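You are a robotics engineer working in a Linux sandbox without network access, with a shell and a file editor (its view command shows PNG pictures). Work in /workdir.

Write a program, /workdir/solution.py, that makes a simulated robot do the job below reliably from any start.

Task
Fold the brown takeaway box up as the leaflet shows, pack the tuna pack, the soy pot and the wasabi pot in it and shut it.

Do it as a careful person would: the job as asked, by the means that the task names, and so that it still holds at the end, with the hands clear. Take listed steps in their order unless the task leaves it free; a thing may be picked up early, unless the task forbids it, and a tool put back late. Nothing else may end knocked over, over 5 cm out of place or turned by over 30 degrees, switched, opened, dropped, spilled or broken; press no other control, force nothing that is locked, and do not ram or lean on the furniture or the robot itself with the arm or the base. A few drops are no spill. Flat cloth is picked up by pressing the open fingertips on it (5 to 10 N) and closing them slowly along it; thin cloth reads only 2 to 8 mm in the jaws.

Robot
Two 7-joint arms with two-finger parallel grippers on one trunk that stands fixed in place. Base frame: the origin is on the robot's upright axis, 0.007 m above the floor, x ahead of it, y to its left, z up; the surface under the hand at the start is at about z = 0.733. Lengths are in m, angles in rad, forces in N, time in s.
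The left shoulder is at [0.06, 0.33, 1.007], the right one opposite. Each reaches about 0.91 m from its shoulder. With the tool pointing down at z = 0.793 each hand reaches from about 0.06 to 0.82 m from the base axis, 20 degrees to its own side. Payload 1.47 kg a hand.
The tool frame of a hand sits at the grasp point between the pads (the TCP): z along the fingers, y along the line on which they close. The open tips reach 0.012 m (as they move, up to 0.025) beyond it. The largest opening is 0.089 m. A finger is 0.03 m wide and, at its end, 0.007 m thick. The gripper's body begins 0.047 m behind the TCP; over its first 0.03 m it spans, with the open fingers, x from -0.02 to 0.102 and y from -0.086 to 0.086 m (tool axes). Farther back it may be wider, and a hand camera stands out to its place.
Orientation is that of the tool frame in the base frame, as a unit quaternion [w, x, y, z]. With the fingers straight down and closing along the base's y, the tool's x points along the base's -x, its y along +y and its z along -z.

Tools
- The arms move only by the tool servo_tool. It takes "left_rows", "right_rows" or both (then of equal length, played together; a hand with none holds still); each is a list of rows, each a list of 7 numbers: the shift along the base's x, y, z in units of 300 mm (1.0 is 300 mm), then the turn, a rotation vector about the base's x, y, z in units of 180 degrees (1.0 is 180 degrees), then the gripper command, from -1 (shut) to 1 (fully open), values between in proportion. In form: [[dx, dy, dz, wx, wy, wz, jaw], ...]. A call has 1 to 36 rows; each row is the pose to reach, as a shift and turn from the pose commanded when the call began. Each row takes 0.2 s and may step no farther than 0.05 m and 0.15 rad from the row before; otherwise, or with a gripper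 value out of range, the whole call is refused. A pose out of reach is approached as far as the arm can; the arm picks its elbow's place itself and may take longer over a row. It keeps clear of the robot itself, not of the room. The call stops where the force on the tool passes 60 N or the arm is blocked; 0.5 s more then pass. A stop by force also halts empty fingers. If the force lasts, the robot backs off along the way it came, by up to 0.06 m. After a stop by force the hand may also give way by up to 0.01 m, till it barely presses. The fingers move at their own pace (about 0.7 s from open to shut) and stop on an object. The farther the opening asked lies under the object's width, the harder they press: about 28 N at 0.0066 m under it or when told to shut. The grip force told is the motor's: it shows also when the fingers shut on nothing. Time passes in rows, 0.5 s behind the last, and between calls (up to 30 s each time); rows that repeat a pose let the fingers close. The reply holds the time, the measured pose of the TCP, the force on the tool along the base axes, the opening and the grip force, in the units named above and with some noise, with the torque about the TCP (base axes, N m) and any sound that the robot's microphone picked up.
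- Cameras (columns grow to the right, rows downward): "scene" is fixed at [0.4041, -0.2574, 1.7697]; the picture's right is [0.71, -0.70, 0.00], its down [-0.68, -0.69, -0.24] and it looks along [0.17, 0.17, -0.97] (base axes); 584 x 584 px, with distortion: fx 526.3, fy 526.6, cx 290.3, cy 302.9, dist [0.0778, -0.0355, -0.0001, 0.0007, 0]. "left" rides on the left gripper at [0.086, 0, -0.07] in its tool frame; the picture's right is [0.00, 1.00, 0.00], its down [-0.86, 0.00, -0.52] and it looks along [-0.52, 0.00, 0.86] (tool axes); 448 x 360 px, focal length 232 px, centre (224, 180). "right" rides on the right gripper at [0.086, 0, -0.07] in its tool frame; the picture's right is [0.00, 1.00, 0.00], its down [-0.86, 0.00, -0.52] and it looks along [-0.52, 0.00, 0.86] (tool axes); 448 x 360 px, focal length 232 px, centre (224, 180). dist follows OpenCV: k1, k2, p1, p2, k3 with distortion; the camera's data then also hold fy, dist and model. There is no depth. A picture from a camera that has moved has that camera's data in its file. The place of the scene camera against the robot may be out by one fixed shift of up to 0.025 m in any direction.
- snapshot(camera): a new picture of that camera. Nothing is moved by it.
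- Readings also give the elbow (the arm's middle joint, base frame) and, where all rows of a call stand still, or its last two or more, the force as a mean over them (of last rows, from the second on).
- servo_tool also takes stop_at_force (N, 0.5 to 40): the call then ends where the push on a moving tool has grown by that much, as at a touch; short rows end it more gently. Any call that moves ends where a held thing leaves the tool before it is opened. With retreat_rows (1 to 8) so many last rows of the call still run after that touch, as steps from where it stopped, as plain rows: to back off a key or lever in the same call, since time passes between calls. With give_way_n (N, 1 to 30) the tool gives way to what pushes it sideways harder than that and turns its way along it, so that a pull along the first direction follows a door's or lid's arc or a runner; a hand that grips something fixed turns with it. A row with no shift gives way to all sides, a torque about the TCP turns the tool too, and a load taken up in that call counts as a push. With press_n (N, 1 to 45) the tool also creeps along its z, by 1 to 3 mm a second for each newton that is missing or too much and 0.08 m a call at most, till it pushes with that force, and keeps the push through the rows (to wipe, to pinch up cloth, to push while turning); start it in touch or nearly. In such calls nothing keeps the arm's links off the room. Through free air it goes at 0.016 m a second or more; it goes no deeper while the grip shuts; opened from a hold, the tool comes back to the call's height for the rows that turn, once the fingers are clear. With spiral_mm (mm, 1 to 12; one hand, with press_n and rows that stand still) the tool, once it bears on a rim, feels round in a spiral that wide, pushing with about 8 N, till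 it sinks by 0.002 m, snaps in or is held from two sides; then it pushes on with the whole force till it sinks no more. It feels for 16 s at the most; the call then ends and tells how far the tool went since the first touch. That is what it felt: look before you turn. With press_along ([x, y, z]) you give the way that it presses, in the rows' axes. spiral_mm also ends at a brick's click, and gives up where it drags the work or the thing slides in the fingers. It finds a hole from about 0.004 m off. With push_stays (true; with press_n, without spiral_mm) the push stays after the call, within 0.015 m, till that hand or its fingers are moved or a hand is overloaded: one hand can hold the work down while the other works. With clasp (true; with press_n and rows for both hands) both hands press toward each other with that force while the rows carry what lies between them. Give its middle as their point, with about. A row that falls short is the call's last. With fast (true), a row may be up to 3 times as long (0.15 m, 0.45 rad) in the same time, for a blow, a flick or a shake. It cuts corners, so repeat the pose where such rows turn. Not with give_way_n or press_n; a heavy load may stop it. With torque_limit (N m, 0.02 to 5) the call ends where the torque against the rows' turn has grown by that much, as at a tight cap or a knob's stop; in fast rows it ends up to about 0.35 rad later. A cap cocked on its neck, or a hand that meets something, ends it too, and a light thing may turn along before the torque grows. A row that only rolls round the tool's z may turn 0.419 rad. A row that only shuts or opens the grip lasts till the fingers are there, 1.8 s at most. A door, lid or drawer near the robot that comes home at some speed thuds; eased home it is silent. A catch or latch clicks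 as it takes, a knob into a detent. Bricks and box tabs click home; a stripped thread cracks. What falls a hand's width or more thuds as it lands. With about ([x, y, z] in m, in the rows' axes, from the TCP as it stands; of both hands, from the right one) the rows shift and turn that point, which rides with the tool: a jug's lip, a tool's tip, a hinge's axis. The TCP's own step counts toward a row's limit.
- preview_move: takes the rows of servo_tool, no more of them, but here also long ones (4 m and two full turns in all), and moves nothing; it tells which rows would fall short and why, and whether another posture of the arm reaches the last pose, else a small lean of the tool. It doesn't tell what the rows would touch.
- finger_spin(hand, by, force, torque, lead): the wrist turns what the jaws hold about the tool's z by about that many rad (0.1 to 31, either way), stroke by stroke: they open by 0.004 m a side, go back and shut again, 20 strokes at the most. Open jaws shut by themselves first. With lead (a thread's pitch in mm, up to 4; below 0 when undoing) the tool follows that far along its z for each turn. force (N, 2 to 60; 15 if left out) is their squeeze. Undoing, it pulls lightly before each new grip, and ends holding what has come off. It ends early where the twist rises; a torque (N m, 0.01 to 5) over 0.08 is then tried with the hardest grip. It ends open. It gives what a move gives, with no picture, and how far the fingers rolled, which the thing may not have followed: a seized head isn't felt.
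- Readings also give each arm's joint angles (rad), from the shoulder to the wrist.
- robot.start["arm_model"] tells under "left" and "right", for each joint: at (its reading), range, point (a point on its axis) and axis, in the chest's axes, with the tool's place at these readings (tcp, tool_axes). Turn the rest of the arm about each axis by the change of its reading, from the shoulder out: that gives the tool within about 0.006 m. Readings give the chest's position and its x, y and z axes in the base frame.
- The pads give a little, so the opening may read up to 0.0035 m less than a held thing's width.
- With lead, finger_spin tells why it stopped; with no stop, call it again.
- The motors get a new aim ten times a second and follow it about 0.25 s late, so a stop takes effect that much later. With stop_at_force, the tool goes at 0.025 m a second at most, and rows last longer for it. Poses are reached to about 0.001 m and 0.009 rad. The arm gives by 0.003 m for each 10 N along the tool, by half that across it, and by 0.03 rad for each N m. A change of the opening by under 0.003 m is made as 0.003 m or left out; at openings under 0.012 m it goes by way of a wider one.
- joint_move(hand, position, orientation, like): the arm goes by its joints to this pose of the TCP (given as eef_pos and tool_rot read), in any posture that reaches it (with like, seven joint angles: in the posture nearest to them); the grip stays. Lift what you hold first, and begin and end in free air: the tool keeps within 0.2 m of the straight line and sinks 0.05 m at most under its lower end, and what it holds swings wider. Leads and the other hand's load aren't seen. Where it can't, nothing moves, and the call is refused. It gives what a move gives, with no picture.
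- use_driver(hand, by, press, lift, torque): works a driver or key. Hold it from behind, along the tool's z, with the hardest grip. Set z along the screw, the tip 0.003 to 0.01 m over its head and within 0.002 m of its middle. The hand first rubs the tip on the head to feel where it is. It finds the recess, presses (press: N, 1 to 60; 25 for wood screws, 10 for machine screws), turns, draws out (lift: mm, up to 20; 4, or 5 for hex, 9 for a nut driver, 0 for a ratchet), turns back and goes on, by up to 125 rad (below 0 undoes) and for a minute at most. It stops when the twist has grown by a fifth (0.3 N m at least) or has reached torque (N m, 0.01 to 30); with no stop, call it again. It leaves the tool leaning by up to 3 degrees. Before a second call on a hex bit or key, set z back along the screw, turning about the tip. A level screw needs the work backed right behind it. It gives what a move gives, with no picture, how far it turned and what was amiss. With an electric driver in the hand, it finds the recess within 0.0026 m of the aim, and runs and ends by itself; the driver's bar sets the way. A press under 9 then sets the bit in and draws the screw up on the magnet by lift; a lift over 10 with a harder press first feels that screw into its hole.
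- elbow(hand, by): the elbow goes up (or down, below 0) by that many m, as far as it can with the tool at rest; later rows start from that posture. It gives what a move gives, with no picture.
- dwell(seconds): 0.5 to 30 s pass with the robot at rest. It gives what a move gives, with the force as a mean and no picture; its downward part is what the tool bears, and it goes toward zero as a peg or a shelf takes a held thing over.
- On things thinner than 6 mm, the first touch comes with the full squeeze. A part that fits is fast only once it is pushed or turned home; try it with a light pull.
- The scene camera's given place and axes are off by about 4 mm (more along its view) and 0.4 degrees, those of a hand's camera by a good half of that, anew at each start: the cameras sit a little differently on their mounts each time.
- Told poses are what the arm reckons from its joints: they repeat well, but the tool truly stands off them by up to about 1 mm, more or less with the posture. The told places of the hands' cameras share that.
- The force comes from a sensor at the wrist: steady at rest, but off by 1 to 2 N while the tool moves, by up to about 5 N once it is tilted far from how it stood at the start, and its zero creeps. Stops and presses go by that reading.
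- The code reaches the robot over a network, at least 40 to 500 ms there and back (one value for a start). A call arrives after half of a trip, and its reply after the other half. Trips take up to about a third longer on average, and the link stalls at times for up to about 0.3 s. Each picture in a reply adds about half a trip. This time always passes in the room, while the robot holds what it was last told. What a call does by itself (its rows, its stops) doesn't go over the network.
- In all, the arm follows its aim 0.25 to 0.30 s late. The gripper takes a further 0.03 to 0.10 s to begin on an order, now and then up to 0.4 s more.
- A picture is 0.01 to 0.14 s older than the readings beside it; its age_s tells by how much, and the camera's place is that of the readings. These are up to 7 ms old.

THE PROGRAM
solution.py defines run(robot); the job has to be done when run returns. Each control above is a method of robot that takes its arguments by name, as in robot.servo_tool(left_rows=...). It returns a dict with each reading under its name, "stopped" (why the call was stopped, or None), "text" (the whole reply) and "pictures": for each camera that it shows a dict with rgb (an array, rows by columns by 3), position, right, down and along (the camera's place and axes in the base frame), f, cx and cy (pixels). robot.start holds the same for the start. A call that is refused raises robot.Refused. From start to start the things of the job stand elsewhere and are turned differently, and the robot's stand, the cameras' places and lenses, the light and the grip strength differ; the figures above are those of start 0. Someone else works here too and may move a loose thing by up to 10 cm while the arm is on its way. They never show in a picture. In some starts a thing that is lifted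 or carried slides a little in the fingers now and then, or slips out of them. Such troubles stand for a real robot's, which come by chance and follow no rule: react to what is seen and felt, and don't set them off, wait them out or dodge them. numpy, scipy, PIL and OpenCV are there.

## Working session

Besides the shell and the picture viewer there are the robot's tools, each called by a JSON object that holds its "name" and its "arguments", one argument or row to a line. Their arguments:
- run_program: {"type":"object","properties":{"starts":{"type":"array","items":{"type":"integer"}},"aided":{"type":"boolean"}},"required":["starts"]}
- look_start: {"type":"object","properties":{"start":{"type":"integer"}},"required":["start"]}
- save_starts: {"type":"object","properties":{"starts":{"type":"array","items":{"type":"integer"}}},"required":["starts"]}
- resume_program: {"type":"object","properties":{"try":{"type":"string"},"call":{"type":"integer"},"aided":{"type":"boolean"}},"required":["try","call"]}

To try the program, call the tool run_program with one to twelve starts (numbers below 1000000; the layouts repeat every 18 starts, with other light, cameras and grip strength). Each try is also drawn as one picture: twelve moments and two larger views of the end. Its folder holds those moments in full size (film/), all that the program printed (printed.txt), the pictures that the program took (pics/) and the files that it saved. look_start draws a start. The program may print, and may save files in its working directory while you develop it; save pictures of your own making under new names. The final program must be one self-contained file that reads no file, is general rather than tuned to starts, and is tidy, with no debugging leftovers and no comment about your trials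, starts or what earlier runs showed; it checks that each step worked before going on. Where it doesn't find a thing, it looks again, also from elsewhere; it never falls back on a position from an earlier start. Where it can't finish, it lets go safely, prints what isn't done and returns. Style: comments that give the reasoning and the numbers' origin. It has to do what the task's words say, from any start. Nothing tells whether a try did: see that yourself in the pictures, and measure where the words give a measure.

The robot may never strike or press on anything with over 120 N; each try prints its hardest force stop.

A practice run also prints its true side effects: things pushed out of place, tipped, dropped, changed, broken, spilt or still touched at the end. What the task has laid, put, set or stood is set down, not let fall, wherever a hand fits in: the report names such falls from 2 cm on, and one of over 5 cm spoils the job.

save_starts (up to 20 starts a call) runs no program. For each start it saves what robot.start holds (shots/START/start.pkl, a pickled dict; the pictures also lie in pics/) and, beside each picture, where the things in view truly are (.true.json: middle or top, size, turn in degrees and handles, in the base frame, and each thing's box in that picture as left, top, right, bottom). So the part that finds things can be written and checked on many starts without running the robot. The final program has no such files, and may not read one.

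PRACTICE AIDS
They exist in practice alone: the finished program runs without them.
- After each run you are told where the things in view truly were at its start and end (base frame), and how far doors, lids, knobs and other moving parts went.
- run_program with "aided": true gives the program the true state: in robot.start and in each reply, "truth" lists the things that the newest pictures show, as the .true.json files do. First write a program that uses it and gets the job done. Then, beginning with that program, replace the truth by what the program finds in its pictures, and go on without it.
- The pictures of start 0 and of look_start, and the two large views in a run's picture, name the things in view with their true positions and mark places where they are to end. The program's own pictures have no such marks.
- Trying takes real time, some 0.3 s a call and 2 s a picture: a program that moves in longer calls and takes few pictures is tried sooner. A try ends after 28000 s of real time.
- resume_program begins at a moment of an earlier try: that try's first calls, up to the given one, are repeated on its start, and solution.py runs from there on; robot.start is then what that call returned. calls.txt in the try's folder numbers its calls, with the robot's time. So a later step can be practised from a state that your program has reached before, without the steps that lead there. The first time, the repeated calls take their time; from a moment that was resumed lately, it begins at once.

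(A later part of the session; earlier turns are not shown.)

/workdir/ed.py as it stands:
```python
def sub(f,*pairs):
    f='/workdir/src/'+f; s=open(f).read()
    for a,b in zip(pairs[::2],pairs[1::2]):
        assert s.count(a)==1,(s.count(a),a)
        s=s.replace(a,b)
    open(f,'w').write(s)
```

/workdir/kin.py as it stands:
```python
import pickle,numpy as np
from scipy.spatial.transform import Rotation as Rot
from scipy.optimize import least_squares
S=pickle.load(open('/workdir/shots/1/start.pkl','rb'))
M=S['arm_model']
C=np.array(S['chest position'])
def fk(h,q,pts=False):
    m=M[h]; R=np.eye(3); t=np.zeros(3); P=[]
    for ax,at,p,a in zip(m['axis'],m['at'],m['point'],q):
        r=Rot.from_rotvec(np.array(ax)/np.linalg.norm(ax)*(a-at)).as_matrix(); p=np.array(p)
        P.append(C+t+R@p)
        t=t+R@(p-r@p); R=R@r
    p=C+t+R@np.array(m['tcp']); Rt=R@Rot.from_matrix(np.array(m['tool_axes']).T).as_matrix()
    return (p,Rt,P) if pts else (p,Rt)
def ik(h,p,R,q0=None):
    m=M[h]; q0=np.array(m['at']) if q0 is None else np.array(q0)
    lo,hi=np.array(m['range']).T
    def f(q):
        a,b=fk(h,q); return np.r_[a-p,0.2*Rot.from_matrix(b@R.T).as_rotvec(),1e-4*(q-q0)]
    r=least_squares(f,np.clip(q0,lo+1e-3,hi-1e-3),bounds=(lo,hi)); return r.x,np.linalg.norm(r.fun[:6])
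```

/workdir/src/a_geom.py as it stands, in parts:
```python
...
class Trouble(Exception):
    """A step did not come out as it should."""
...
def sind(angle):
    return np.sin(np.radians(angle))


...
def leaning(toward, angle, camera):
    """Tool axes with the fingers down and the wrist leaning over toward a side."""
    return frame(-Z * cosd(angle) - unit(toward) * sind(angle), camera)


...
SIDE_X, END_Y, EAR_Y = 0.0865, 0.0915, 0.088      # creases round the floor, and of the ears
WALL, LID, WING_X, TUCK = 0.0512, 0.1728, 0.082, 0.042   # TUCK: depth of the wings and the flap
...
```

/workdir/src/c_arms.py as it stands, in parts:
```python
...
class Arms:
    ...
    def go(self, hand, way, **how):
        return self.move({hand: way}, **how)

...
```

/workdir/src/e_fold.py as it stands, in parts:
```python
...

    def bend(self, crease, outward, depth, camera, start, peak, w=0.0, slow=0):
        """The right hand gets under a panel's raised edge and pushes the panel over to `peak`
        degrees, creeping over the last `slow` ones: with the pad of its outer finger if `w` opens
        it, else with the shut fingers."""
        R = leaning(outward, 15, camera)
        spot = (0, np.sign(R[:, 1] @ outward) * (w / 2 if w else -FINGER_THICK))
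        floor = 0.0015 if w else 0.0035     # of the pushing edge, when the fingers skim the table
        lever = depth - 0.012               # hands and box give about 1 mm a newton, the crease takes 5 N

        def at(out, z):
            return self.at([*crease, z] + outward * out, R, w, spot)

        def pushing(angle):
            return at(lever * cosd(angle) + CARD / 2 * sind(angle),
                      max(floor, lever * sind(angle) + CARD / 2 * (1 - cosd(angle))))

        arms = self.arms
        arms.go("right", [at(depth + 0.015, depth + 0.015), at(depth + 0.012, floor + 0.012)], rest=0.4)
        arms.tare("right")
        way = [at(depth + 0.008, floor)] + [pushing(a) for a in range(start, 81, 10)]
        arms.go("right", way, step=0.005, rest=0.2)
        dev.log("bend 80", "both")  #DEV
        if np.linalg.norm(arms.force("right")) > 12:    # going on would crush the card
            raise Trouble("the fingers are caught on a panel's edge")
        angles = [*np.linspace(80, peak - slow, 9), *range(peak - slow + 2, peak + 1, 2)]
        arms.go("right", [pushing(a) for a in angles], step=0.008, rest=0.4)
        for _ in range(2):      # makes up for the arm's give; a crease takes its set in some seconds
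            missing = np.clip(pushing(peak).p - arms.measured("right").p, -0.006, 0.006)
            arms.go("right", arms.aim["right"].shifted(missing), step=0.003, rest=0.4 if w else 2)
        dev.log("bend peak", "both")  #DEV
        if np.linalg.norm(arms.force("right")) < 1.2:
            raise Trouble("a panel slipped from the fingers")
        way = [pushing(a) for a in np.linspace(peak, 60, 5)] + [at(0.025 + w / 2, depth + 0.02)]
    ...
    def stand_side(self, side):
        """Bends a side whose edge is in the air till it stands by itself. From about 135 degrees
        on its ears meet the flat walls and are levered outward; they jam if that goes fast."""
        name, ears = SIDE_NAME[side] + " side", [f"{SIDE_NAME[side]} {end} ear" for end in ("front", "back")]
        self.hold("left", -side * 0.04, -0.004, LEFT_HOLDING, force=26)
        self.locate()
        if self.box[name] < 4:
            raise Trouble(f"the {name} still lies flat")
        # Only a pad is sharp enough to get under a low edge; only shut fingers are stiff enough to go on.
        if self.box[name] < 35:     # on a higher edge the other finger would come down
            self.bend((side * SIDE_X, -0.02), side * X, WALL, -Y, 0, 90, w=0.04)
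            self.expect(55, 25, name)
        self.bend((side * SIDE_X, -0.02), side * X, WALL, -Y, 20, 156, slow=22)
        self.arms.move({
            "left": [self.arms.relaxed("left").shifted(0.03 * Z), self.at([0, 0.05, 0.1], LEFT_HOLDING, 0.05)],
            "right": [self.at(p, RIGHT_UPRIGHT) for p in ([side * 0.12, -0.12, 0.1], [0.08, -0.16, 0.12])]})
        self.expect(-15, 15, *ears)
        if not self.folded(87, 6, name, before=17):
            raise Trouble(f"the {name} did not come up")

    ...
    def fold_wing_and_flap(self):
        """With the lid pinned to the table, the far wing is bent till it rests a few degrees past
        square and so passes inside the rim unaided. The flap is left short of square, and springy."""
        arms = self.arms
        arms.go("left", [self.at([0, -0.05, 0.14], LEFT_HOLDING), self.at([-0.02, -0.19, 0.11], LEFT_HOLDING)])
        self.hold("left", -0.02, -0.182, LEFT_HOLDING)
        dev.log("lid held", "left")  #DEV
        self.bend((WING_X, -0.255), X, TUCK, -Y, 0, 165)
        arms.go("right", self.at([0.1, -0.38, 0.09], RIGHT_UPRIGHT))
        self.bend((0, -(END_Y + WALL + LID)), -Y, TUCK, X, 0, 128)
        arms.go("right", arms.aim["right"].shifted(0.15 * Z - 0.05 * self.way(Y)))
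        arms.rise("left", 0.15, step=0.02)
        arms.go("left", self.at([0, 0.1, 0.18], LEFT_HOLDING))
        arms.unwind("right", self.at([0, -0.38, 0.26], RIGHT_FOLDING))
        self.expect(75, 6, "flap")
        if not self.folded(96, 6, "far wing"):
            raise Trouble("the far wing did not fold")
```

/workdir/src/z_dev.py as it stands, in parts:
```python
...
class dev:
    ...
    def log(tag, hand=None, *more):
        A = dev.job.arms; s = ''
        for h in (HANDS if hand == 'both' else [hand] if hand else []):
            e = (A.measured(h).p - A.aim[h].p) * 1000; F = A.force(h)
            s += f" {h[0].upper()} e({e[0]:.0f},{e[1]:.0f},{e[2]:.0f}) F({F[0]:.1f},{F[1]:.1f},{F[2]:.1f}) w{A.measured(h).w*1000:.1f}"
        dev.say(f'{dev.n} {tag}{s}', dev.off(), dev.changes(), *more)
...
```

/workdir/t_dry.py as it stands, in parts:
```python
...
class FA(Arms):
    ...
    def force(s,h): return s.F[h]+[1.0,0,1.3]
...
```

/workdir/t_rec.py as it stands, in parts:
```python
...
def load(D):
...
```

```bash
cd /workdir && cut -c1-260 runs/111_start4057/log.txt; grep -h " touch " runs/108_start4057/log.txt runs/083_*/log.txt runs/09[2-8]*/log.txt | sed 's/.*\[/[/' | tr '\n' ' '; grep -h -A40 "== fold_near" runs/083_*/log.txt runs/09[2-8]*/log.txt runs/065*/log.txt | grep LOC | grep -o "[nf]s:[0-3]\?[0-9]/" | sort | uniq -c | tr '\n' ' '
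```

```text
== fold_near_side call 40 t 114.0 box(-0.0,-0.6,1.2,-0.5) 
41 skim 0.0095 True R e(0,0,0) F(-8.9,-2.8,15.0) w41.6 box(-0.0,-0.6,0.2,0.5) ns=15 [-0.703 -0.063  0.894  2.941 -0.054  0.009  1.829]
["stopped in row 8 (right hand): the force on the tool changed by as much as was asked; the commanded pose now lies on the row's line, as far along as the tool got"]
42 back R e(1,1,2) F(0.0,-0.2,0.0) w39.6 box(-0.0,-0.6,0.2,0.5) ns=17 [-0.211 -0.185  0.518  3.033  0.216 -0.002  1.676]
53 touch -2.0 R e(2,-1,3) F(0.7,-0.1,1.4) w39.6 box(-0.0,-0.6,0.2,0.5) ns=15 [-0.387 -0.056  0.379  2.941 -0.866 -0.021  2.442]
55 skim 0.012 False R e(-1,0,1) F(-5.0,-0.5,0.9) w40.8 box(4.0,-0.6,0.2,-0.5) ns=17 [-0.456 -0.017  0.468  2.892 -0.784  0.002  2.375]
[]
56 back R e(1,-0,3) F(0.2,-0.3,-0.4) w39.6 box(4.0,-0.6,0.2,-0.5) ns=19 [-0.037 -0.171  0.152  3.012 -0.386  0.031  2.082]
== fold_far_side call 56 t 141.6 box(4.0,-0.6,0.2,-0.5) ns=19
[4.0419 3.7838] [-1.1202 -1.7783] [2.879 1.421] [2.7699 2.3119] [-0.812 -1.17 ] [1.9075 1.8495] [ 0.2715 -0.5865] [2.7483 1.2903] [-1.8588 -2.4169] [2.7294 1.6714] [-1.7588 -2.4169] [3.0818 2.2238] [-1.5723 -1.8304]       1 fs:16/       1 fs:19/       3 fs:21/       7 fs:22/       7 fs:23/       1 ns:11/       1 ns:12/       5 ns:13/      10 ns:14/       3 ns:15/       1 ns:17/       1 ns:7/ 
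```

```bash
cd /workdir && python3 - <<'EOF'
import pickle,numpy as np
from kin import *
np.set_printoptions(precision=4,suppress=True,linewidth=200)
for n,r,a in pickle.load(open('runs/111_start4057/trace.pkl','rb')):
    w,x,y,z=r['right_tool_rot']; R=Rot.from_quat([x,y,z,w]).as_matrix()
    print(n,r['t'],r['right_eef_pos'],np.round(np.degrees(np.arcsin(R[:2,2])),1),r['right_ft_force'],r['right_ft_torque'],r['right_opening'],r['right_joint angles'])
EOF
```

```text
41 116.8 [0.3837, -0.2757, 0.7654] [13.6 -0.2] [-9.0, -2.7, 15.4] [0.06, 0.51, 0.12] 0.0416 [-0.703, -0.063, 0.894, 2.941, -0.054, 0.009, 1.829]
42 119.2 [0.3656, -0.2745, 0.7798] [16.4 -0.2] [-0.1, -0.1, 0.4] [0.0, 0.0, -0.01] 0.0396 [-0.211, -0.185, 0.518, 3.033, 0.216, -0.002, 1.676]
43 120.6 [0.3699, -0.2751, 0.7732] [16.4 -0.2] [-0.1, 0.3, 0.3] [-0.04, 0.0, -0.01] 0.0396 [-0.332, -0.136, 0.614, 3.019, 0.168, -0.04, 1.702]
44 122.0 [0.37, -0.2748, 0.7736] [16.4 -0.2] [0.2, 0.0, 0.3] [-0.01, 0.03, 0.0] 0.0396 [-0.309, -0.138, 0.524, 3.021, -0.061, -0.037, 1.862]
45 123.2 [0.369, -0.2754, 0.7727] [15.3 -0.4] [-0.1, 0.4, -0.1] [-0.07, -0.01, -0.02] 0.0396 [-0.274, -0.136, 0.489, 3.011, -0.047, -0.007, 1.847]
46 124.6 [0.369, -0.2754, 0.7728] [15.3 -0.4] [0.1, 0.3, 0.3] [-0.05, 0.03, -0.02] 0.0396 [-0.229, -0.131, 0.38, 3.005, -0.253, -0.005, 1.99]
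47 125.8 [0.3691, -0.2752, 0.7718] [15.3 -0.4] [0.0, 0.2, 0.1] [-0.04, 0.0, -0.02] 0.0396 [-0.255, -0.126, 0.403, 3.005, -0.265, -0.01, 1.998]
48 127.3 [0.3688, -0.2747, 0.7721] [15.3 -0.4] [0.0, 0.2, -0.1] [-0.03, -0.01, -0.01] 0.0396 [-0.185, -0.12, 0.279, 2.993, -0.466, -0.002, 2.143]
49 128.6 [0.3688, -0.2752, 0.7709] [15.3 -0.4] [0.1, 0.0, 0.0] [0.0, 0.01, 0.01] 0.0396 [-0.218, -0.113, 0.305, 2.991, -0.487, -0.009, 2.155]
50 130.0 [0.3684, -0.275, 0.7709] [15.3 -0.4] [0.1, 0.1, -0.2] [-0.03, 0.01, 0.0] 0.0396 [-0.155, -0.108, 0.211, 2.983, -0.611, -0.002, 2.246]
51 131.2 [0.37, -0.2759, 0.7697] [15.3 -0.4] [0.2, 0.0, 0.2] [-0.01, 0.03, 0.0] 0.0396 [-0.197, -0.094, 0.239, 2.974, -0.644, -0.007, 2.269]
52 133.0 [0.3678, -0.2754, 0.7634] [14.8 -0.2] [-5.0, -1.5, 9.3] [0.09, 0.27, 0.11] 0.0412 [-0.344, -0.059, 0.347, 2.953, -0.803, -0.019, 2.389]
53 135.1 [0.3709, -0.2758, 0.7647] [15.3 -0.4] [0.6, 0.2, 1.7] [-0.01, -0.04, -0.02] 0.0396 [-0.387, -0.056, 0.379, 2.941, -0.866, -0.021, 2.442]
54 136.7 [0.366, -0.2762, 0.7798] [15.5 -0.3] [0.0, 0.1, 0.0] [-0.02, -0.01, 0.0] 0.0396 [0.023, -0.168, 0.054, 3.005, -0.506, 0.038, 2.164]
55 139.2 [0.3881, -0.2753, 0.7659] [15.1 -0.4] [-5.1, -0.2, 1.2] [-0.04, 0.08, 0.0] 0.0408 [-0.456, -0.017, 0.468, 2.892, -0.784, 0.002, 2.375]
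56 141.6 [0.3664, -0.2754, 0.7799] [15.5 -0.3] [0.1, 0.0, -0.1] [-0.01, 0.01, 0.0] 0.0396 [-0.037, -0.171, 0.152, 3.012, -0.386, 0.031, 2.082]
```

```bash
cd /workdir && cat > /tmp/e5.py <<'EOF'
from ed import sub
sub('e_fold.py', '''    def bend(self, crease, outward, depth, camera, start, peak, w=0.0, slow=0):
        """The right hand gets under a panel's raised edge and pushes the panel over to `peak`
        degrees, creeping over the last `slow` ones: with the pad of its outer finger if `w` opens
        it, else with the shut fingers."""
        R = leaning(outward, 15, camera)
''', '''    def bend(self, crease, outward, depth, camera, floor, peak, w=0.0, slow=0):
        """The right hand gets under a panel's raised edge, `floor` above the table, and pushes the
        panel over to `peak` degrees, creeping over the last `slow` ones: with the pad of its outer
        finger if `w` opens it, else with the shut fingers. Their lean makes a ramp for the edge."""
        R = leaning(outward, 10 if w else 15, camera)
''', '''        floor = 0.0015 if w else 0.0035     # of the pushing edge, when the fingers skim the table
''', '', '''range(start, 81, 10)]
        arms.go("right", way, step=0.005, rest=0.2)
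        dev.log("bend 80", "both")  #DEV
        if np.linalg.norm(arms.force("right")) > 12:    # going on would crush the card
            raise Trouble("the fingers are caught on a panel's edge")
''', '''range(0, 81, 10)]
        caught = arms.go("right", way, step=0.005, rest=0.2, touch=20)
        dev.log("bend 80", "both", arms.reply["right_joint angles"][5])  #DEV
        if caught or np.linalg.norm(arms.force("right")) > 12:      # going on would crush the card
            raise Trouble("the fingers are caught on the table or on a panel's edge")
''', '''            self.bend((side * SIDE_X, -0.02), side * X, WALL, -Y, 0, 90, w=0.04)
''', '''            # A leaning finger digs into the table if it touches, so it goes no lower than it must.
            floor = np.clip(WALL * sind(self.box[name]) - 0.007, 0.0015, 0.008)
            self.bend((side * SIDE_X, -0.02), side * X, WALL, -Y, floor, 90, w=0.04)
''', 'WALL, -Y, 20, 156, slow=22)', 'WALL, -Y, 0.01, 156, slow=22)',
'TUCK, -Y, 0, 165)', 'TUCK, -Y, 0.005, 165)', 'TUCK, X, 0, 128)', 'TUCK, X, 0.005, 128)')
EOF
PYTHONPATH=. python3 /tmp/e5.py && ./mk fold_back_ears; python3 -c "print([(s,s%18) for s in (4057,4054,4053,4041,113,4019,4051)])"
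```

```text
[(4057, 7), (4054, 4), (4053, 3), (4041, 9), (113, 5), (4019, 5), (4051, 1)]
```

{"name": "run_program", "arguments": {
  "starts": [4057,4054,4041,113],
  "aided": true
}}

```text
start 4057: the program ran to its end; ended at 241 s after 118 calls; force stops 0; side effects: none; picture: runs/112_start4057/film.png
truly, at the start (base frame, m): brown takeaway box middle [0.594, -0.25, 0.737], turned 162.0 degrees; tuna pack middle [0.487, 0.045, 0.749], turned 14.0 degrees; brown takeaway box inside top [0.594, -0.252, 0.739], turned 162.0 degrees; soy pot middle [0.47, 0.118, 0.75], turned 14.0 degrees; wasabi pot middle [0.451, 0.195, 0.75], turned 14.0 degrees; grinder nut middle [0.522, 0.342, 0.887], turned -88.0 degrees; grinder head middle [0.522, 0.342, 0.859], turned -88.0 degrees; order tray middle [0.47, 0.118, 0.74], turned 14.0 degrees; brown takeaway box right back ear middle [0.452, -0.328, 0.738], turned to 0.1 degrees (shut 90.0, open 0.0); brown takeaway box right side middle [0.487, -0.216, 0.737], turned to -0.0 degrees (shut 90.0, open 0.0); grinder barrel middle [0.522, 0.342, 0.801], turned -88.0 degrees; brown takeaway box right lid wing middle [0.427, -0.441, 0.738], turned to 0.0 degrees (shut 90.0, open 0.0); brown takeaway box back wall middle [0.559, -0.362, 0.738], turned to 0.1 degrees (shut 90.0, open 0.0); brown takeaway box right front ear middle [0.523, -0.104, 0.738], turned to 0.0 degrees (shut 90.0, open 0.0); brown takeaway box lid middle [0.525, -0.469, 0.738], turned to -0.1 degrees (shut 90.0, open 0.0); grinder foot middle [0.522, 0.342, 0.812], turned -88.0 degrees
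truly, at the end (base frame, m): brown takeaway box middle [0.502, -0.257, 0.738], turned 180.0 degrees; tuna pack middle [0.487, 0.045, 0.749], turned 14.0 degrees; brown takeaway box inside top [0.502, -0.259, 0.739], turned 180.0 degrees; soy pot middle [0.47, 0.118, 0.75], turned 14.0 degrees; wasabi pot middle [0.451, 0.195, 0.75], turned 14.0 degrees; brown takeaway box front wall middle [0.502, -0.14, 0.738], turned to 0.2 degrees (shut 90.0, open 0.0); brown takeaway box left back ear middle [0.603, -0.37, 0.763], turned to -30.0 degrees (shut 90.0, open 0.0); brown takeaway box wall top middle [0.502, -0.111, 0.738], turned to 0.0 degrees (shut 90.0, open 0.0); brown takeaway box left side middle [0.589, -0.257, 0.763], turned to 89.0 degrees (shut 90.0, open 0.0); brown takeaway box left front ear middle [0.603, -0.143, 0.763], turned to -30.0 degrees (shut 90.0, open 0.0); brown takeaway box right side middle [0.411, -0.257, 0.763], turned to 81.4 degrees (shut 90.0, open 0.0); brown takeaway box right front ear middle [0.396, -0.144, 0.76], turned to -31.6 degrees (shut 90.0, open 0.0); brown takeaway box inner wall middle [0.502, -0.082, 0.738], turned to 0.0 degrees (shut 90.0, open 0.0); brown takeaway box left lid wing middle [0.603, -0.49, 0.738], turned to 1.4 degrees (shut 90.0, open 0.0); brown takeaway box back wall middle [0.502, -0.374, 0.738], turned to 0.0 degrees (shut 90.0, open 0.0); brown takeaway box lid middle [0.502, -0.486, 0.738], turned to -0.0 degrees (shut 90.0, open 0.0)
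truly, parts that move: brown takeaway box right back ear turns from 90 (shut) to 0 (open) degrees: 0.1 at the start, -62.3 to 0.8 on the way, -33.4 at the end; brown takeaway box right side turns from 90 (shut) to 0 (open) degrees: -0 at the start, -0 to 155.9 on the way, 81.4 at the end; brown takeaway box right lid wing turns from 90 (shut) to 0 (open) degrees: 0 at the start, 0 to 1.4 on the way, 1.4 at the end; brown takeaway box back wall turns from 90 (shut) to 0 (open) degrees: 0.1 at the start, -0.1 to 13.6 on the way, 0 at the end; brown takeaway box right front ear turns from 90 (shut) to 0 (open) degrees: 0 at the start, -62.4 to 0.9 on the way, -31.6 at the end; brown takeaway box lid turns from 90 (shut) to 0 (open) degrees: -0.1 at the start, -0.1 to 0 on the way, -0 at the end; brown takeaway box left back ear turns from 90 (shut) to 0 (open) degrees: 0.1 at the start, -60.3 to 0.7 on the way, -30 at the end; brown takeaway box front wall turns from 90 (shut) to 0 (open) degrees: 0.1 at the start, -0 to 3.2 on the way, 0.2 at the end
The box is folded, packed and shut.

start 4054: the program ran to its end; ended at 231 s after 122 calls; force stops 0; side effects: none; picture: runs/112_start4054/film.png
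truly, at the start (base frame, m): brown takeaway box middle [0.472, -0.328, 0.741], turned 141.0 degrees; tuna pack middle [0.615, 0.114, 0.754], turned 121.0 degrees; brown takeaway box inside top [0.47, -0.329, 0.742], turned 141.0 degrees; soy pot middle [0.555, 0.078, 0.753], turned 121.0 degrees; wasabi pot middle [0.493, 0.041, 0.753], turned 121.0 degrees; grinder nut middle [0.551, 0.285, 0.902], turned -99.0 degrees; grinder head middle [0.551, 0.285, 0.872], turned -99.0 degrees; grinder barrel middle [0.551, 0.285, 0.809], turned -99.0 degrees; order tray middle [0.555, 0.078, 0.743], turned 121.0 degrees; brown takeaway box back wall middle [0.398, -0.419, 0.741], turned to 0.1 degrees (shut 90.0, open 0.0); grinder foot middle [0.551, 0.285, 0.821], turned -99.0 degrees; brown takeaway box right side middle [0.384, -0.257, 0.741], turned to -0.0 degrees (shut 90.0, open 0.0); brown takeaway box right back ear middle [0.311, -0.349, 0.741], turned to 0.1 degrees (shut 90.0, open 0.0); brown takeaway box left side middle [0.559, -0.398, 0.741], turned to -0.0 degrees (shut 90.0, open 0.0); brown takeaway box left back ear middle [0.486, -0.489, 0.741], turned to 0.1 degrees (shut 90.0, open 0.0); brown takeaway box lid middle [0.328, -0.506, 0.741], turned to -0.1 degrees (shut 90.0, open 0.0)
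truly, at the end (base frame, m): brown takeaway box middle [0.479, -0.282, 0.741], turned 179.0 degrees; tuna pack middle [0.615, 0.114, 0.754], turned 121.0 degrees; brown takeaway box inside top [0.479, -0.284, 0.742], turned 179.0 degrees; brown takeaway box front wall middle [0.482, -0.165, 0.741], turned to 0.3 degrees (shut 90.0, open 0.0); brown takeaway box left back ear middle [0.572, -0.4, 0.766], turned to -16.2 degrees (shut 90.0, open 0.0); brown takeaway box left side middle [0.567, -0.284, 0.766], turned to 86.8 degrees (shut 90.0, open 0.0); brown takeaway box wall top middle [0.483, -0.136, 0.741], turned to -0.0 degrees (shut 90.0, open 0.0); brown takeaway box right side middle [0.387, -0.28, 0.766], turned to 77.8 degrees (shut 90.0, open 0.0); brown takeaway box right front ear middle [0.38, -0.164, 0.763], turned to -21.5 degrees (shut 90.0, open 0.0); brown takeaway box inner wall middle [0.484, -0.107, 0.741], turned to -0.0 degrees (shut 90.0, open 0.0); brown takeaway box left lid wing middle [0.575, -0.517, 0.742], turned to 1.4 degrees (shut 90.0, open 0.0); brown takeaway box back wall middle [0.476, -0.399, 0.741], turned to 1.2 degrees (shut 90.0, open 0.0); brown takeaway box lid middle [0.474, -0.511, 0.741], turned to -1.4 degrees (shut 90.0, open 0.0); brown takeaway box right back ear middle [0.375, -0.395, 0.764], turned to -19.3 degrees (shut 90.0, open 0.0); brown takeaway box lid flap middle [0.471, -0.619, 0.741], turned to 0.0 degrees (shut 90.0, open 0.0); brown takeaway box right lid wing middle [0.372, -0.512, 0.742], turned to 1.3 degrees (shut 90.0, open 0.0)
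truly, parts that move: brown takeaway box back wall turns from 90 (shut) to 0 (open) degrees: 0.1 at the start, 0 to 17.6 on the way, 1.2 at the end; brown takeaway box right side turns from 90 (shut) to 0 (open) degrees: -0 at the start, -0 to 152.2 on the way, 77.8 at the end; brown takeaway box right back ear turns from 90 (shut) to 0 (open) degrees: 0.1 at the start, -49.3 to 0.3 on the way, -19.3 at the end; brown takeaway box left side turns from 90 (shut) to 0 (open) degrees: -0 at the start, -0 to 149.5 on the way, 86.8 at the end; brown takeaway box left back ear turns from 90 (shut) to 0 (open) degrees: 0.1 at the start, -38.2 to 0.4 on the way, -16.2 at the end; brown takeaway box lid turns from 90 (shut) to 0 (open) degrees: -0.1 at the start, -1.4 to 6.9 on the way, -1.4 at the end; brown takeaway box front wall turns from 90 (shut) to 0 (open) degrees: 0.1 at the start, 0 to 3.1 on the way, 0.3 at the end; brown takeaway box wall top turns from 90 (shut) to 0 (open) degrees: 0 at the start, 0 to 0 on the way, -0 at the end
The box is folded, packed and shut.

start 4041: the program ran to its end; ended at 223 s after 120 calls; force stops 0; side effects: none; picture: runs/112_start4041/film.png
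truly, at the start (base frame, m): brown takeaway box middle [0.513, -0.206, 0.75], turned 149.0 degrees; tuna pack middle [0.718, 0.115, 0.763], turned 69.0 degrees; brown takeaway box inside top [0.512, -0.208, 0.751], turned 149.0 degrees; soy pot middle [0.654, 0.14, 0.764], turned 69.0 degrees; wasabi pot middle [0.589, 0.166, 0.764], turned 69.0 degrees; brown takeaway box right back ear middle [0.356, -0.248, 0.75], turned to 0.1 degrees (shut 90.0, open 0.0); brown takeaway box right side middle [0.417, -0.148, 0.75], turned to 0.0 degrees (shut 90.0, open 0.0); brown takeaway box back wall middle [0.452, -0.307, 0.75], turned to 0.0 degrees (shut 90.0, open 0.0); grinder nut middle [0.571, 0.386, 0.914], turned -91.0 degrees; worn burr middle [0.494, 0.512, 0.762], turned -91.0 degrees; grinder head middle [0.571, 0.386, 0.884], turned -91.0 degrees; spares dish middle [0.494, 0.512, 0.754], turned -91.0 degrees; brown takeaway box right lid wing middle [0.305, -0.353, 0.75], turned to 0.0 degrees (shut 90.0, open 0.0); brown takeaway box right front ear middle [0.477, -0.048, 0.75], turned to -0.0 degrees (shut 90.0, open 0.0); brown takeaway box lid middle [0.394, -0.403, 0.75], turned to -0.0 degrees (shut 90.0, open 0.0); brown takeaway box front wall middle [0.573, -0.106, 0.75], turned to 0.1 degrees (shut 90.0, open 0.0)
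truly, at the end (base frame, m): brown takeaway box middle [0.492, -0.21, 0.75], turned 180.0 degrees; tuna pack middle [0.718, 0.115, 0.763], turned 69.0 degrees; brown takeaway box inside top [0.492, -0.211, 0.751], turned 180.0 degrees; soy pot middle [0.654, 0.14, 0.764], turned 69.0 degrees; wasabi pot middle [0.589, 0.166, 0.764], turned 69.0 degrees; brown takeaway box front wall middle [0.492, -0.092, 0.75], turned to 0.4 degrees (shut 90.0, open 0.0); brown takeaway box left back ear middle [0.588, -0.325, 0.775], turned to -16.5 degrees (shut 90.0, open 0.0); brown takeaway box left side middle [0.58, -0.21, 0.775], turned to 86.5 degrees (shut 90.0, open 0.0); brown takeaway box left front ear middle [0.588, -0.093, 0.775], turned to -16.6 degrees (shut 90.0, open 0.0); brown takeaway box wall top middle [0.492, -0.063, 0.75], turned to 0.0 degrees (shut 90.0, open 0.0); brown takeaway box right side middle [0.401, -0.21, 0.775], turned to 79.1 degrees (shut 90.0, open 0.0); brown takeaway box right front ear middle [0.389, -0.095, 0.773], turned to -24.3 degrees (shut 90.0, open 0.0); brown takeaway box inner wall middle [0.492, -0.035, 0.75], turned to 0.0 degrees (shut 90.0, open 0.0); brown takeaway box left lid wing middle [0.594, -0.442, 0.75], turned to 1.4 degrees (shut 90.0, open 0.0); brown takeaway box back wall middle [0.492, -0.327, 0.75], turned to 0.3 degrees (shut 90.0, open 0.0); brown takeaway box lid middle [0.492, -0.439, 0.75], turned to -0.3 degrees (shut 90.0, open 0.0)
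truly, parts that move: brown takeaway box right back ear turns from 90 (shut) to 0 (open) degrees: 0.1 at the start, -49.5 to 0.7 on the way, -23.5 at the end; brown takeaway box right side turns from 90 (shut) to 0 (open) degrees: 0 at the start, 0 to 152.2 on the way, 79.1 at the end; brown takeaway box back wall turns from 90 (shut) to 0 (open) degrees: 0 at the start, 0 to 15.3 on the way, 0.3 at the end; brown takeaway box right lid wing turns from 90 (shut) to 0 (open) degrees: 0 at the start, 0 to 1.4 on the way, 1.4 at the end; brown takeaway box right front ear turns from 90 (shut) to 0 (open) degrees: -0 at the start, -49.6 to 1.1 on the way, -24.3 at the end; brown takeaway box lid turns from 90 (shut) to 0 (open) degrees: -0 at the start, -0.3 to -0 on the way, -0.3 at the end; brown takeaway box front wall turns from 90 (shut) to 0 (open) degrees: 0.1 at the start, 0 to 3.2 on the way, 0.4 at the end; brown takeaway box left back ear turns from 90 (shut) to 0 (open) degrees: 0.1 at the start, -38.5 to 0.6 on the way, -16.5 at the end
The box is folded, packed and shut.

start 113: the program ran to its end; ended at 241 s after 118 calls; force stops 0; side effects: none; picture: runs/112_start113/film.png
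truly, at the start (base frame, m): brown takeaway box middle [0.553, -0.114, 0.751], turned -152.0 degrees; tuna pack middle [0.662, 0.31, 0.763], turned 132.0 degrees; brown takeaway box inside top [0.554, -0.115, 0.753], turned -152.0 degrees; soy pot middle [0.609, 0.262, 0.763], turned 132.0 degrees; wasabi pot middle [0.554, 0.212, 0.763], turned 132.0 degrees; grinder nut middle [0.519, 0.488, 0.903], turned -83.0 degrees; grinder head middle [0.519, 0.488, 0.875], turned -83.0 degrees; brown takeaway box right side middle [0.454, -0.167, 0.751], turned to 0.0 degrees (shut 90.0, open 0.0); grinder barrel middle [0.519, 0.488, 0.816], turned -83.0 degrees; brown takeaway box right front ear middle [0.399, -0.064, 0.751], turned to -0.0 degrees (shut 90.0, open 0.0); brown takeaway box right back ear middle [0.51, -0.27, 0.751], turned to 0.1 degrees (shut 90.0, open 0.0); order tray middle [0.609, 0.262, 0.753], turned 132.0 degrees; grinder foot middle [0.519, 0.488, 0.827], turned -83.0 degrees; brown takeaway box front wall middle [0.497, -0.011, 0.751], turned to 0.1 degrees (shut 90.0, open 0.0); brown takeaway box back wall middle [0.609, -0.217, 0.751], turned to 0.0 degrees (shut 90.0, open 0.0); brown takeaway box wall top middle [0.483, 0.015, 0.751], turned to 0.0 degrees (shut 90.0, open 0.0)
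truly, at the end (base frame, m): brown takeaway box middle [0.499, -0.152, 0.751], turned 180.0 degrees; tuna pack middle [0.662, 0.31, 0.763], turned 132.0 degrees; brown takeaway box inside top [0.499, -0.154, 0.753], turned 180.0 degrees; soy pot middle [0.609, 0.262, 0.763], turned 132.0 degrees; wasabi pot middle [0.554, 0.212, 0.763], turned 132.0 degrees; brown takeaway box front wall middle [0.499, -0.035, 0.751], turned to 0.1 degrees (shut 90.0, open 0.0); brown takeaway box left back ear middle [0.593, -0.268, 0.776], turned to -13.0 degrees (shut 90.0, open 0.0); brown takeaway box left front ear middle [0.594, -0.036, 0.776], turned to -13.0 degrees (shut 90.0, open 0.0); brown takeaway box wall top middle [0.499, -0.006, 0.751], turned to -0.0 degrees (shut 90.0, open 0.0); brown takeaway box left side middle [0.587, -0.152, 0.777], turned to 86.2 degrees (shut 90.0, open 0.0); brown takeaway box right side middle [0.407, -0.152, 0.776], turned to 78.5 degrees (shut 90.0, open 0.0); brown takeaway box right front ear middle [0.397, -0.037, 0.774], turned to -23.0 degrees (shut 90.0, open 0.0); brown takeaway box inner wall middle [0.5, 0.023, 0.751], turned to -0.0 degrees (shut 90.0, open 0.0); brown takeaway box left lid wing middle [0.6, -0.385, 0.752], turned to 1.4 degrees (shut 90.0, open 0.0); brown takeaway box back wall middle [0.499, -0.269, 0.752], turned to 1.0 degrees (shut 90.0, open 0.0); brown takeaway box lid middle [0.499, -0.381, 0.752], turned to -1.3 degrees (shut 90.0, open 0.0)
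truly, parts that move: brown takeaway box right side turns from 90 (shut) to 0 (open) degrees: 0 at the start, 0 to 152.5 on the way, 78.5 at the end; brown takeaway box right front ear turns from 90 (shut) to 0 (open) degrees: -0 at the start, -50.9 to -0 on the way, -23 at the end; brown takeaway box right back ear turns from 90 (shut) to 0 (open) degrees: 0.1 at the start, -50.8 to 0.2 on the way, -21.1 at the end; brown takeaway box front wall turns from 90 (shut) to 0 (open) degrees: 0.1 at the start, -0 to 3.1 on the way, 0.1 at the end; brown takeaway box back wall turns from 90 (shut) to 0 (open) degrees: 0 at the start, 0 to 17.3 on the way, 1 at the end; brown takeaway box wall top turns from 90 (shut) to 0 (open) degrees: 0 at the start, 0 to 0 on the way, -0 at the end; brown takeaway box inner wall turns from 90 (shut) to 0 (open) degrees: 0 at the start, 0 to 0 on the way, -0 at the end; brown takeaway box left front ear turns from 90 (shut) to 0 (open) degrees: -0 at the start, -32.2 to -0 on the way, -13 at the end
The box is folded, packed and shut.
```

```bash
cd /workdir && for d in runs/112_*; do echo $d; grep "bend 80\|TROUBLE\|== fold_back\|reach" $d/log.txt | sed 's/ L e([^)]*) F([^)]*) w[0-9.]*//' | cut -c1-170; done
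```

```text
runs/112_start113
65 bend 80 R e(-3,-0,-2) F(-3.4,-0.1,-1.2) w40.5 box(0.4,-0.5,-0.7,0.0) bac=0 fs=1 ns=76 0.394
71 bend 80 R e(-1,0,-0) F(-2.4,-0.3,-2.1) w0.0 box(0.4,-0.5,-0.7,0.0) ns=85 0.25
104 bend 80 R e(1,-1,0) F(3.4,0.1,-1.3) w40.5 box(-0.5,0.2,-0.7,-0.1) fs=77 ns=78 1.047
110 bend 80 R e(1,-1,0) F(2.1,-0.2,-2.4) w0.0 box(-0.5,0.2,-0.7,-0.1) fs=84 1.236
== fold_back_ears call 118 t 239.6 box(-0.7,-0.7,-0.7,0.3) fbe=-13 ffe=-13 fs=86 nbe=-21 nfe=-23 ns=78
runs/112_start4041
67 bend 80 R e(-1,0,0) F(-4.8,0.0,3.2) w40.6 box(1.1,0.8,0.1,0.4) bac=0 fs=1 fro=0 ns=76 0.442
73 bend 80 R e(-0,-0,-0) F(-2.7,0.4,-1.8) w0.0 box(1.1,0.8,0.1,0.4) ns=84 0.223
106 bend 80 R e(2,-1,1) F(3.9,-0.5,-0.6) w40.6 box(-1.0,-0.4,0.1,-0.0) fs=76 ns=79 1.019
112 bend 80 R e(-0,-0,0) F(2.6,0.5,-2.2) w0.0 box(-1.0,-0.4,0.1,-0.0) fs=84 1.201
== fold_back_ears call 120 t 222.1 box(-0.1,-0.6,0.1,-0.0) fbe=-16 ffe=-17 fs=86 nbe=-24 nfe=-24 ns=79
runs/112_start4054
69 bend 80 R e(-2,0,-0) F(-4.2,0.6,0.7) w40.5 box(2.9,-0.7,0.2,0.7) bac=0 fs=1 ns=73 nw=1 0.37
75 bend 80 R e(-0,0,-0) F(-3.1,-0.5,-0.9) w0.0 box(2.9,-0.7,0.2,0.7) ns=81 0.251
108 bend 80 R e(1,-0,-0) F(3.2,0.2,-1.9) w40.7 box(-0.2,-0.8,0.2,0.3) fs=77 nfe=-22 ns=78 1.087
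114 bend 80 R e(0,0,-0) F(2.7,0.1,-2.5) w0.0 box(-0.2,-0.8,0.2,0.3) fs=85 1.265
== fold_back_ears call 122 t 230.1 box(0.3,-0.7,0.2,0.5) fbe=-16 ffe=-16 fs=87 nbe=-19 nfe=-22 ns=78
runs/112_start4057
65 bend 80 R e(-2,0,-0) F(-4.5,0.7,0.9) w40.8 box(-0.9,-0.4,0.2,0.6) bac=0 fs=1 ns=77 0.302
71 bend 80 R e(-1,0,-0) F(-3.1,-0.2,-2.4) w0.0 box(-0.9,-0.4,0.2,0.6) ns=85 0.147
104 bend 80 R e(2,-0,1) F(4.3,0.0,1.0) w41.2 box(-0.3,-0.3,0.2,-0.1) fs=76 nfe=-32 ns=81 0.998
110 bend 80 R e(1,0,0) F(3.2,-0.1,-2.1) w0.0 box(-0.3,-0.3,0.2,-0.1) fs=84 1.185
== fold_back_ears call 118 t 239.4 box(0.2,-0.6,1.2,-0.0) fbe=-30 ffe=-30 fs=89 nbe=-33 nfe=-32 ns=81
```

```bash
cd /workdir && ls && cat mk && ./mk final && grep -n "dev\b\|DEV" solution.py; awk 'length>115' solution.py; wc -l solution.py; python3 -m pyflakes solution.py 2>&1 | head; mkdir -p bak/s113 && cp src/* bak/s113/ 2>/dev/null; cp solution.py bak/s113/solution_final.py; diff bak/s107/solution_final.py solution.py
```

```text
L
L2
bak
dev
ed.py
exp_look.py
exp_sweep.py
fa.py
fa2.py
kin.py
lay.pkl
mk
mont.py
pics
rect.py
runs
shots
solution.py
src
start0
t_cl.py
t_draw.py
t_dry.py
t_ear.py
t_ear2.py
t_f.py
t_front.py
t_g.py
t_g2.py
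t_g3.py
t_hover.py
t_ik.py
t_it.py
t_lay.py
t_lid.py
t_mv.py
t_out.py
t_out2.py
t_ov.py
t_reach.py
t_rec.py
t_show.py
t_show2.py
t_soy.py
t_soy2.py
t_tip.py
t_tr.py
t_v1.py
t_v2.py
t_v3.py
t_v4.py
t_v5.py
t_w.py
tab.py
tab2.py
tr.py
v
x_hold.py
x_look.py
#!/usr/bin/env python3
"""mk [last] [try first]: dev build; mk final: clean build"""
import sys,glob,base64,pickle
a=sys.argv[1:]
src=''.join(open(f).read() for f in sorted(glob.glob('/workdir/src/[a-y]*.py')))
if a==['final']:
    src=''.join(l for l in src.splitlines(True) if not l.rstrip().endswith('#DEV'))
else:
    last=a[0] if a else None; st=first=None
    if len(a)>1:
        first=a[2]; d=glob.glob(f'/workdir/runs/{a[1]}*')[0]; b=open(f'{d}/state_{first}.pkl','rb').read(); st=base64.b64encode(b); print(d,'call',pickle.loads(b)[0])
    src+=open('/workdir/src/z_dev.py').read()+f'STATE={st!r}\nFIRST={first!r}\nLAST={last!r}\n'
compile(src,'solution.py','exec'); open('/workdir/solution.py','w').write(src)
1542 solution.py
python3.13: No module named pyflakes
920,924c920,924
<     def bend(self, crease, outward, depth, camera, start, peak, w=0.0, slow=0):
<         """The right hand gets under a panel's raised edge and pushes the panel over to `peak`
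<         degrees, creeping over the last `slow` ones: with the pad of its outer finger if `w` opens
<         it, else with the shut fingers."""
<         R = leaning(outward, 15, camera)
---
>     def bend(self, crease, outward, depth, camera, floor, peak, w=0.0, slow=0):
>         """The right hand gets under a panel's raised edge, `floor` above the table, and pushes the
>         panel over to `peak` degrees, creeping over the last `slow` ones: with the pad of its outer
>         finger if `w` opens it, else with the shut fingers. Their lean makes a ramp for the edge."""
>         R = leaning(outward, 10 if w else 15, camera)
926d925
<         floor = 0.0015 if w else 0.0035     # of the pushing edge, when the fingers skim the table
939,942c938,941
<         way = [at(depth + 0.008, floor)] + [pushing(a) for a in range(start, 81, 10)]
<         arms.go("right", way, step=0.005, rest=0.2)
<         if np.linalg.norm(arms.force("right")) > 12:    # going on would crush the card
<             raise Trouble("the fingers are caught on a panel's edge")
---
>         way = [at(depth + 0.008, floor)] + [pushing(a) for a in range(0, 81, 10)]
>         caught = arms.go("right", way, step=0.005, rest=0.2, touch=20)
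>         if caught or np.linalg.norm(arms.force("right")) > 12:      # going on would crush the card
>             raise Trouble("the fingers are caught on the table or on a panel's edge")
963c962,964
<             self.bend((side * SIDE_X, -0.02), side * X, WALL, -Y, 0, 90, w=0.04)
---
>             # A leaning finger digs into the table if it touches, so it goes no lower than it must.
>             floor = np.clip(WALL * sind(self.box[name]) - 0.007, 0.0015, 0.008)
>             self.bend((side * SIDE_X, -0.02), side * X, WALL, -Y, floor, 90, w=0.04)
965c966
<         self.bend((side * SIDE_X, -0.02), side * X, WALL, -Y, 20, 156, slow=22)
---
>         self.bend((side * SIDE_X, -0.02), side * X, WALL, -Y, 0.01, 156, slow=22)
1276c1277
<         self.bend((WING_X, -0.255), X, TUCK, -Y, 0, 165)
---
>         self.bend((WING_X, -0.255), X, TUCK, -Y, 0.005, 165)
1278c1279
<         self.bend((0, -(END_Y + WALL + LID)), -Y, TUCK, X, 0, 128)
---
>         self.bend((0, -(END_Y + WALL + LID)), -Y, TUCK, X, 0.005, 128)
```

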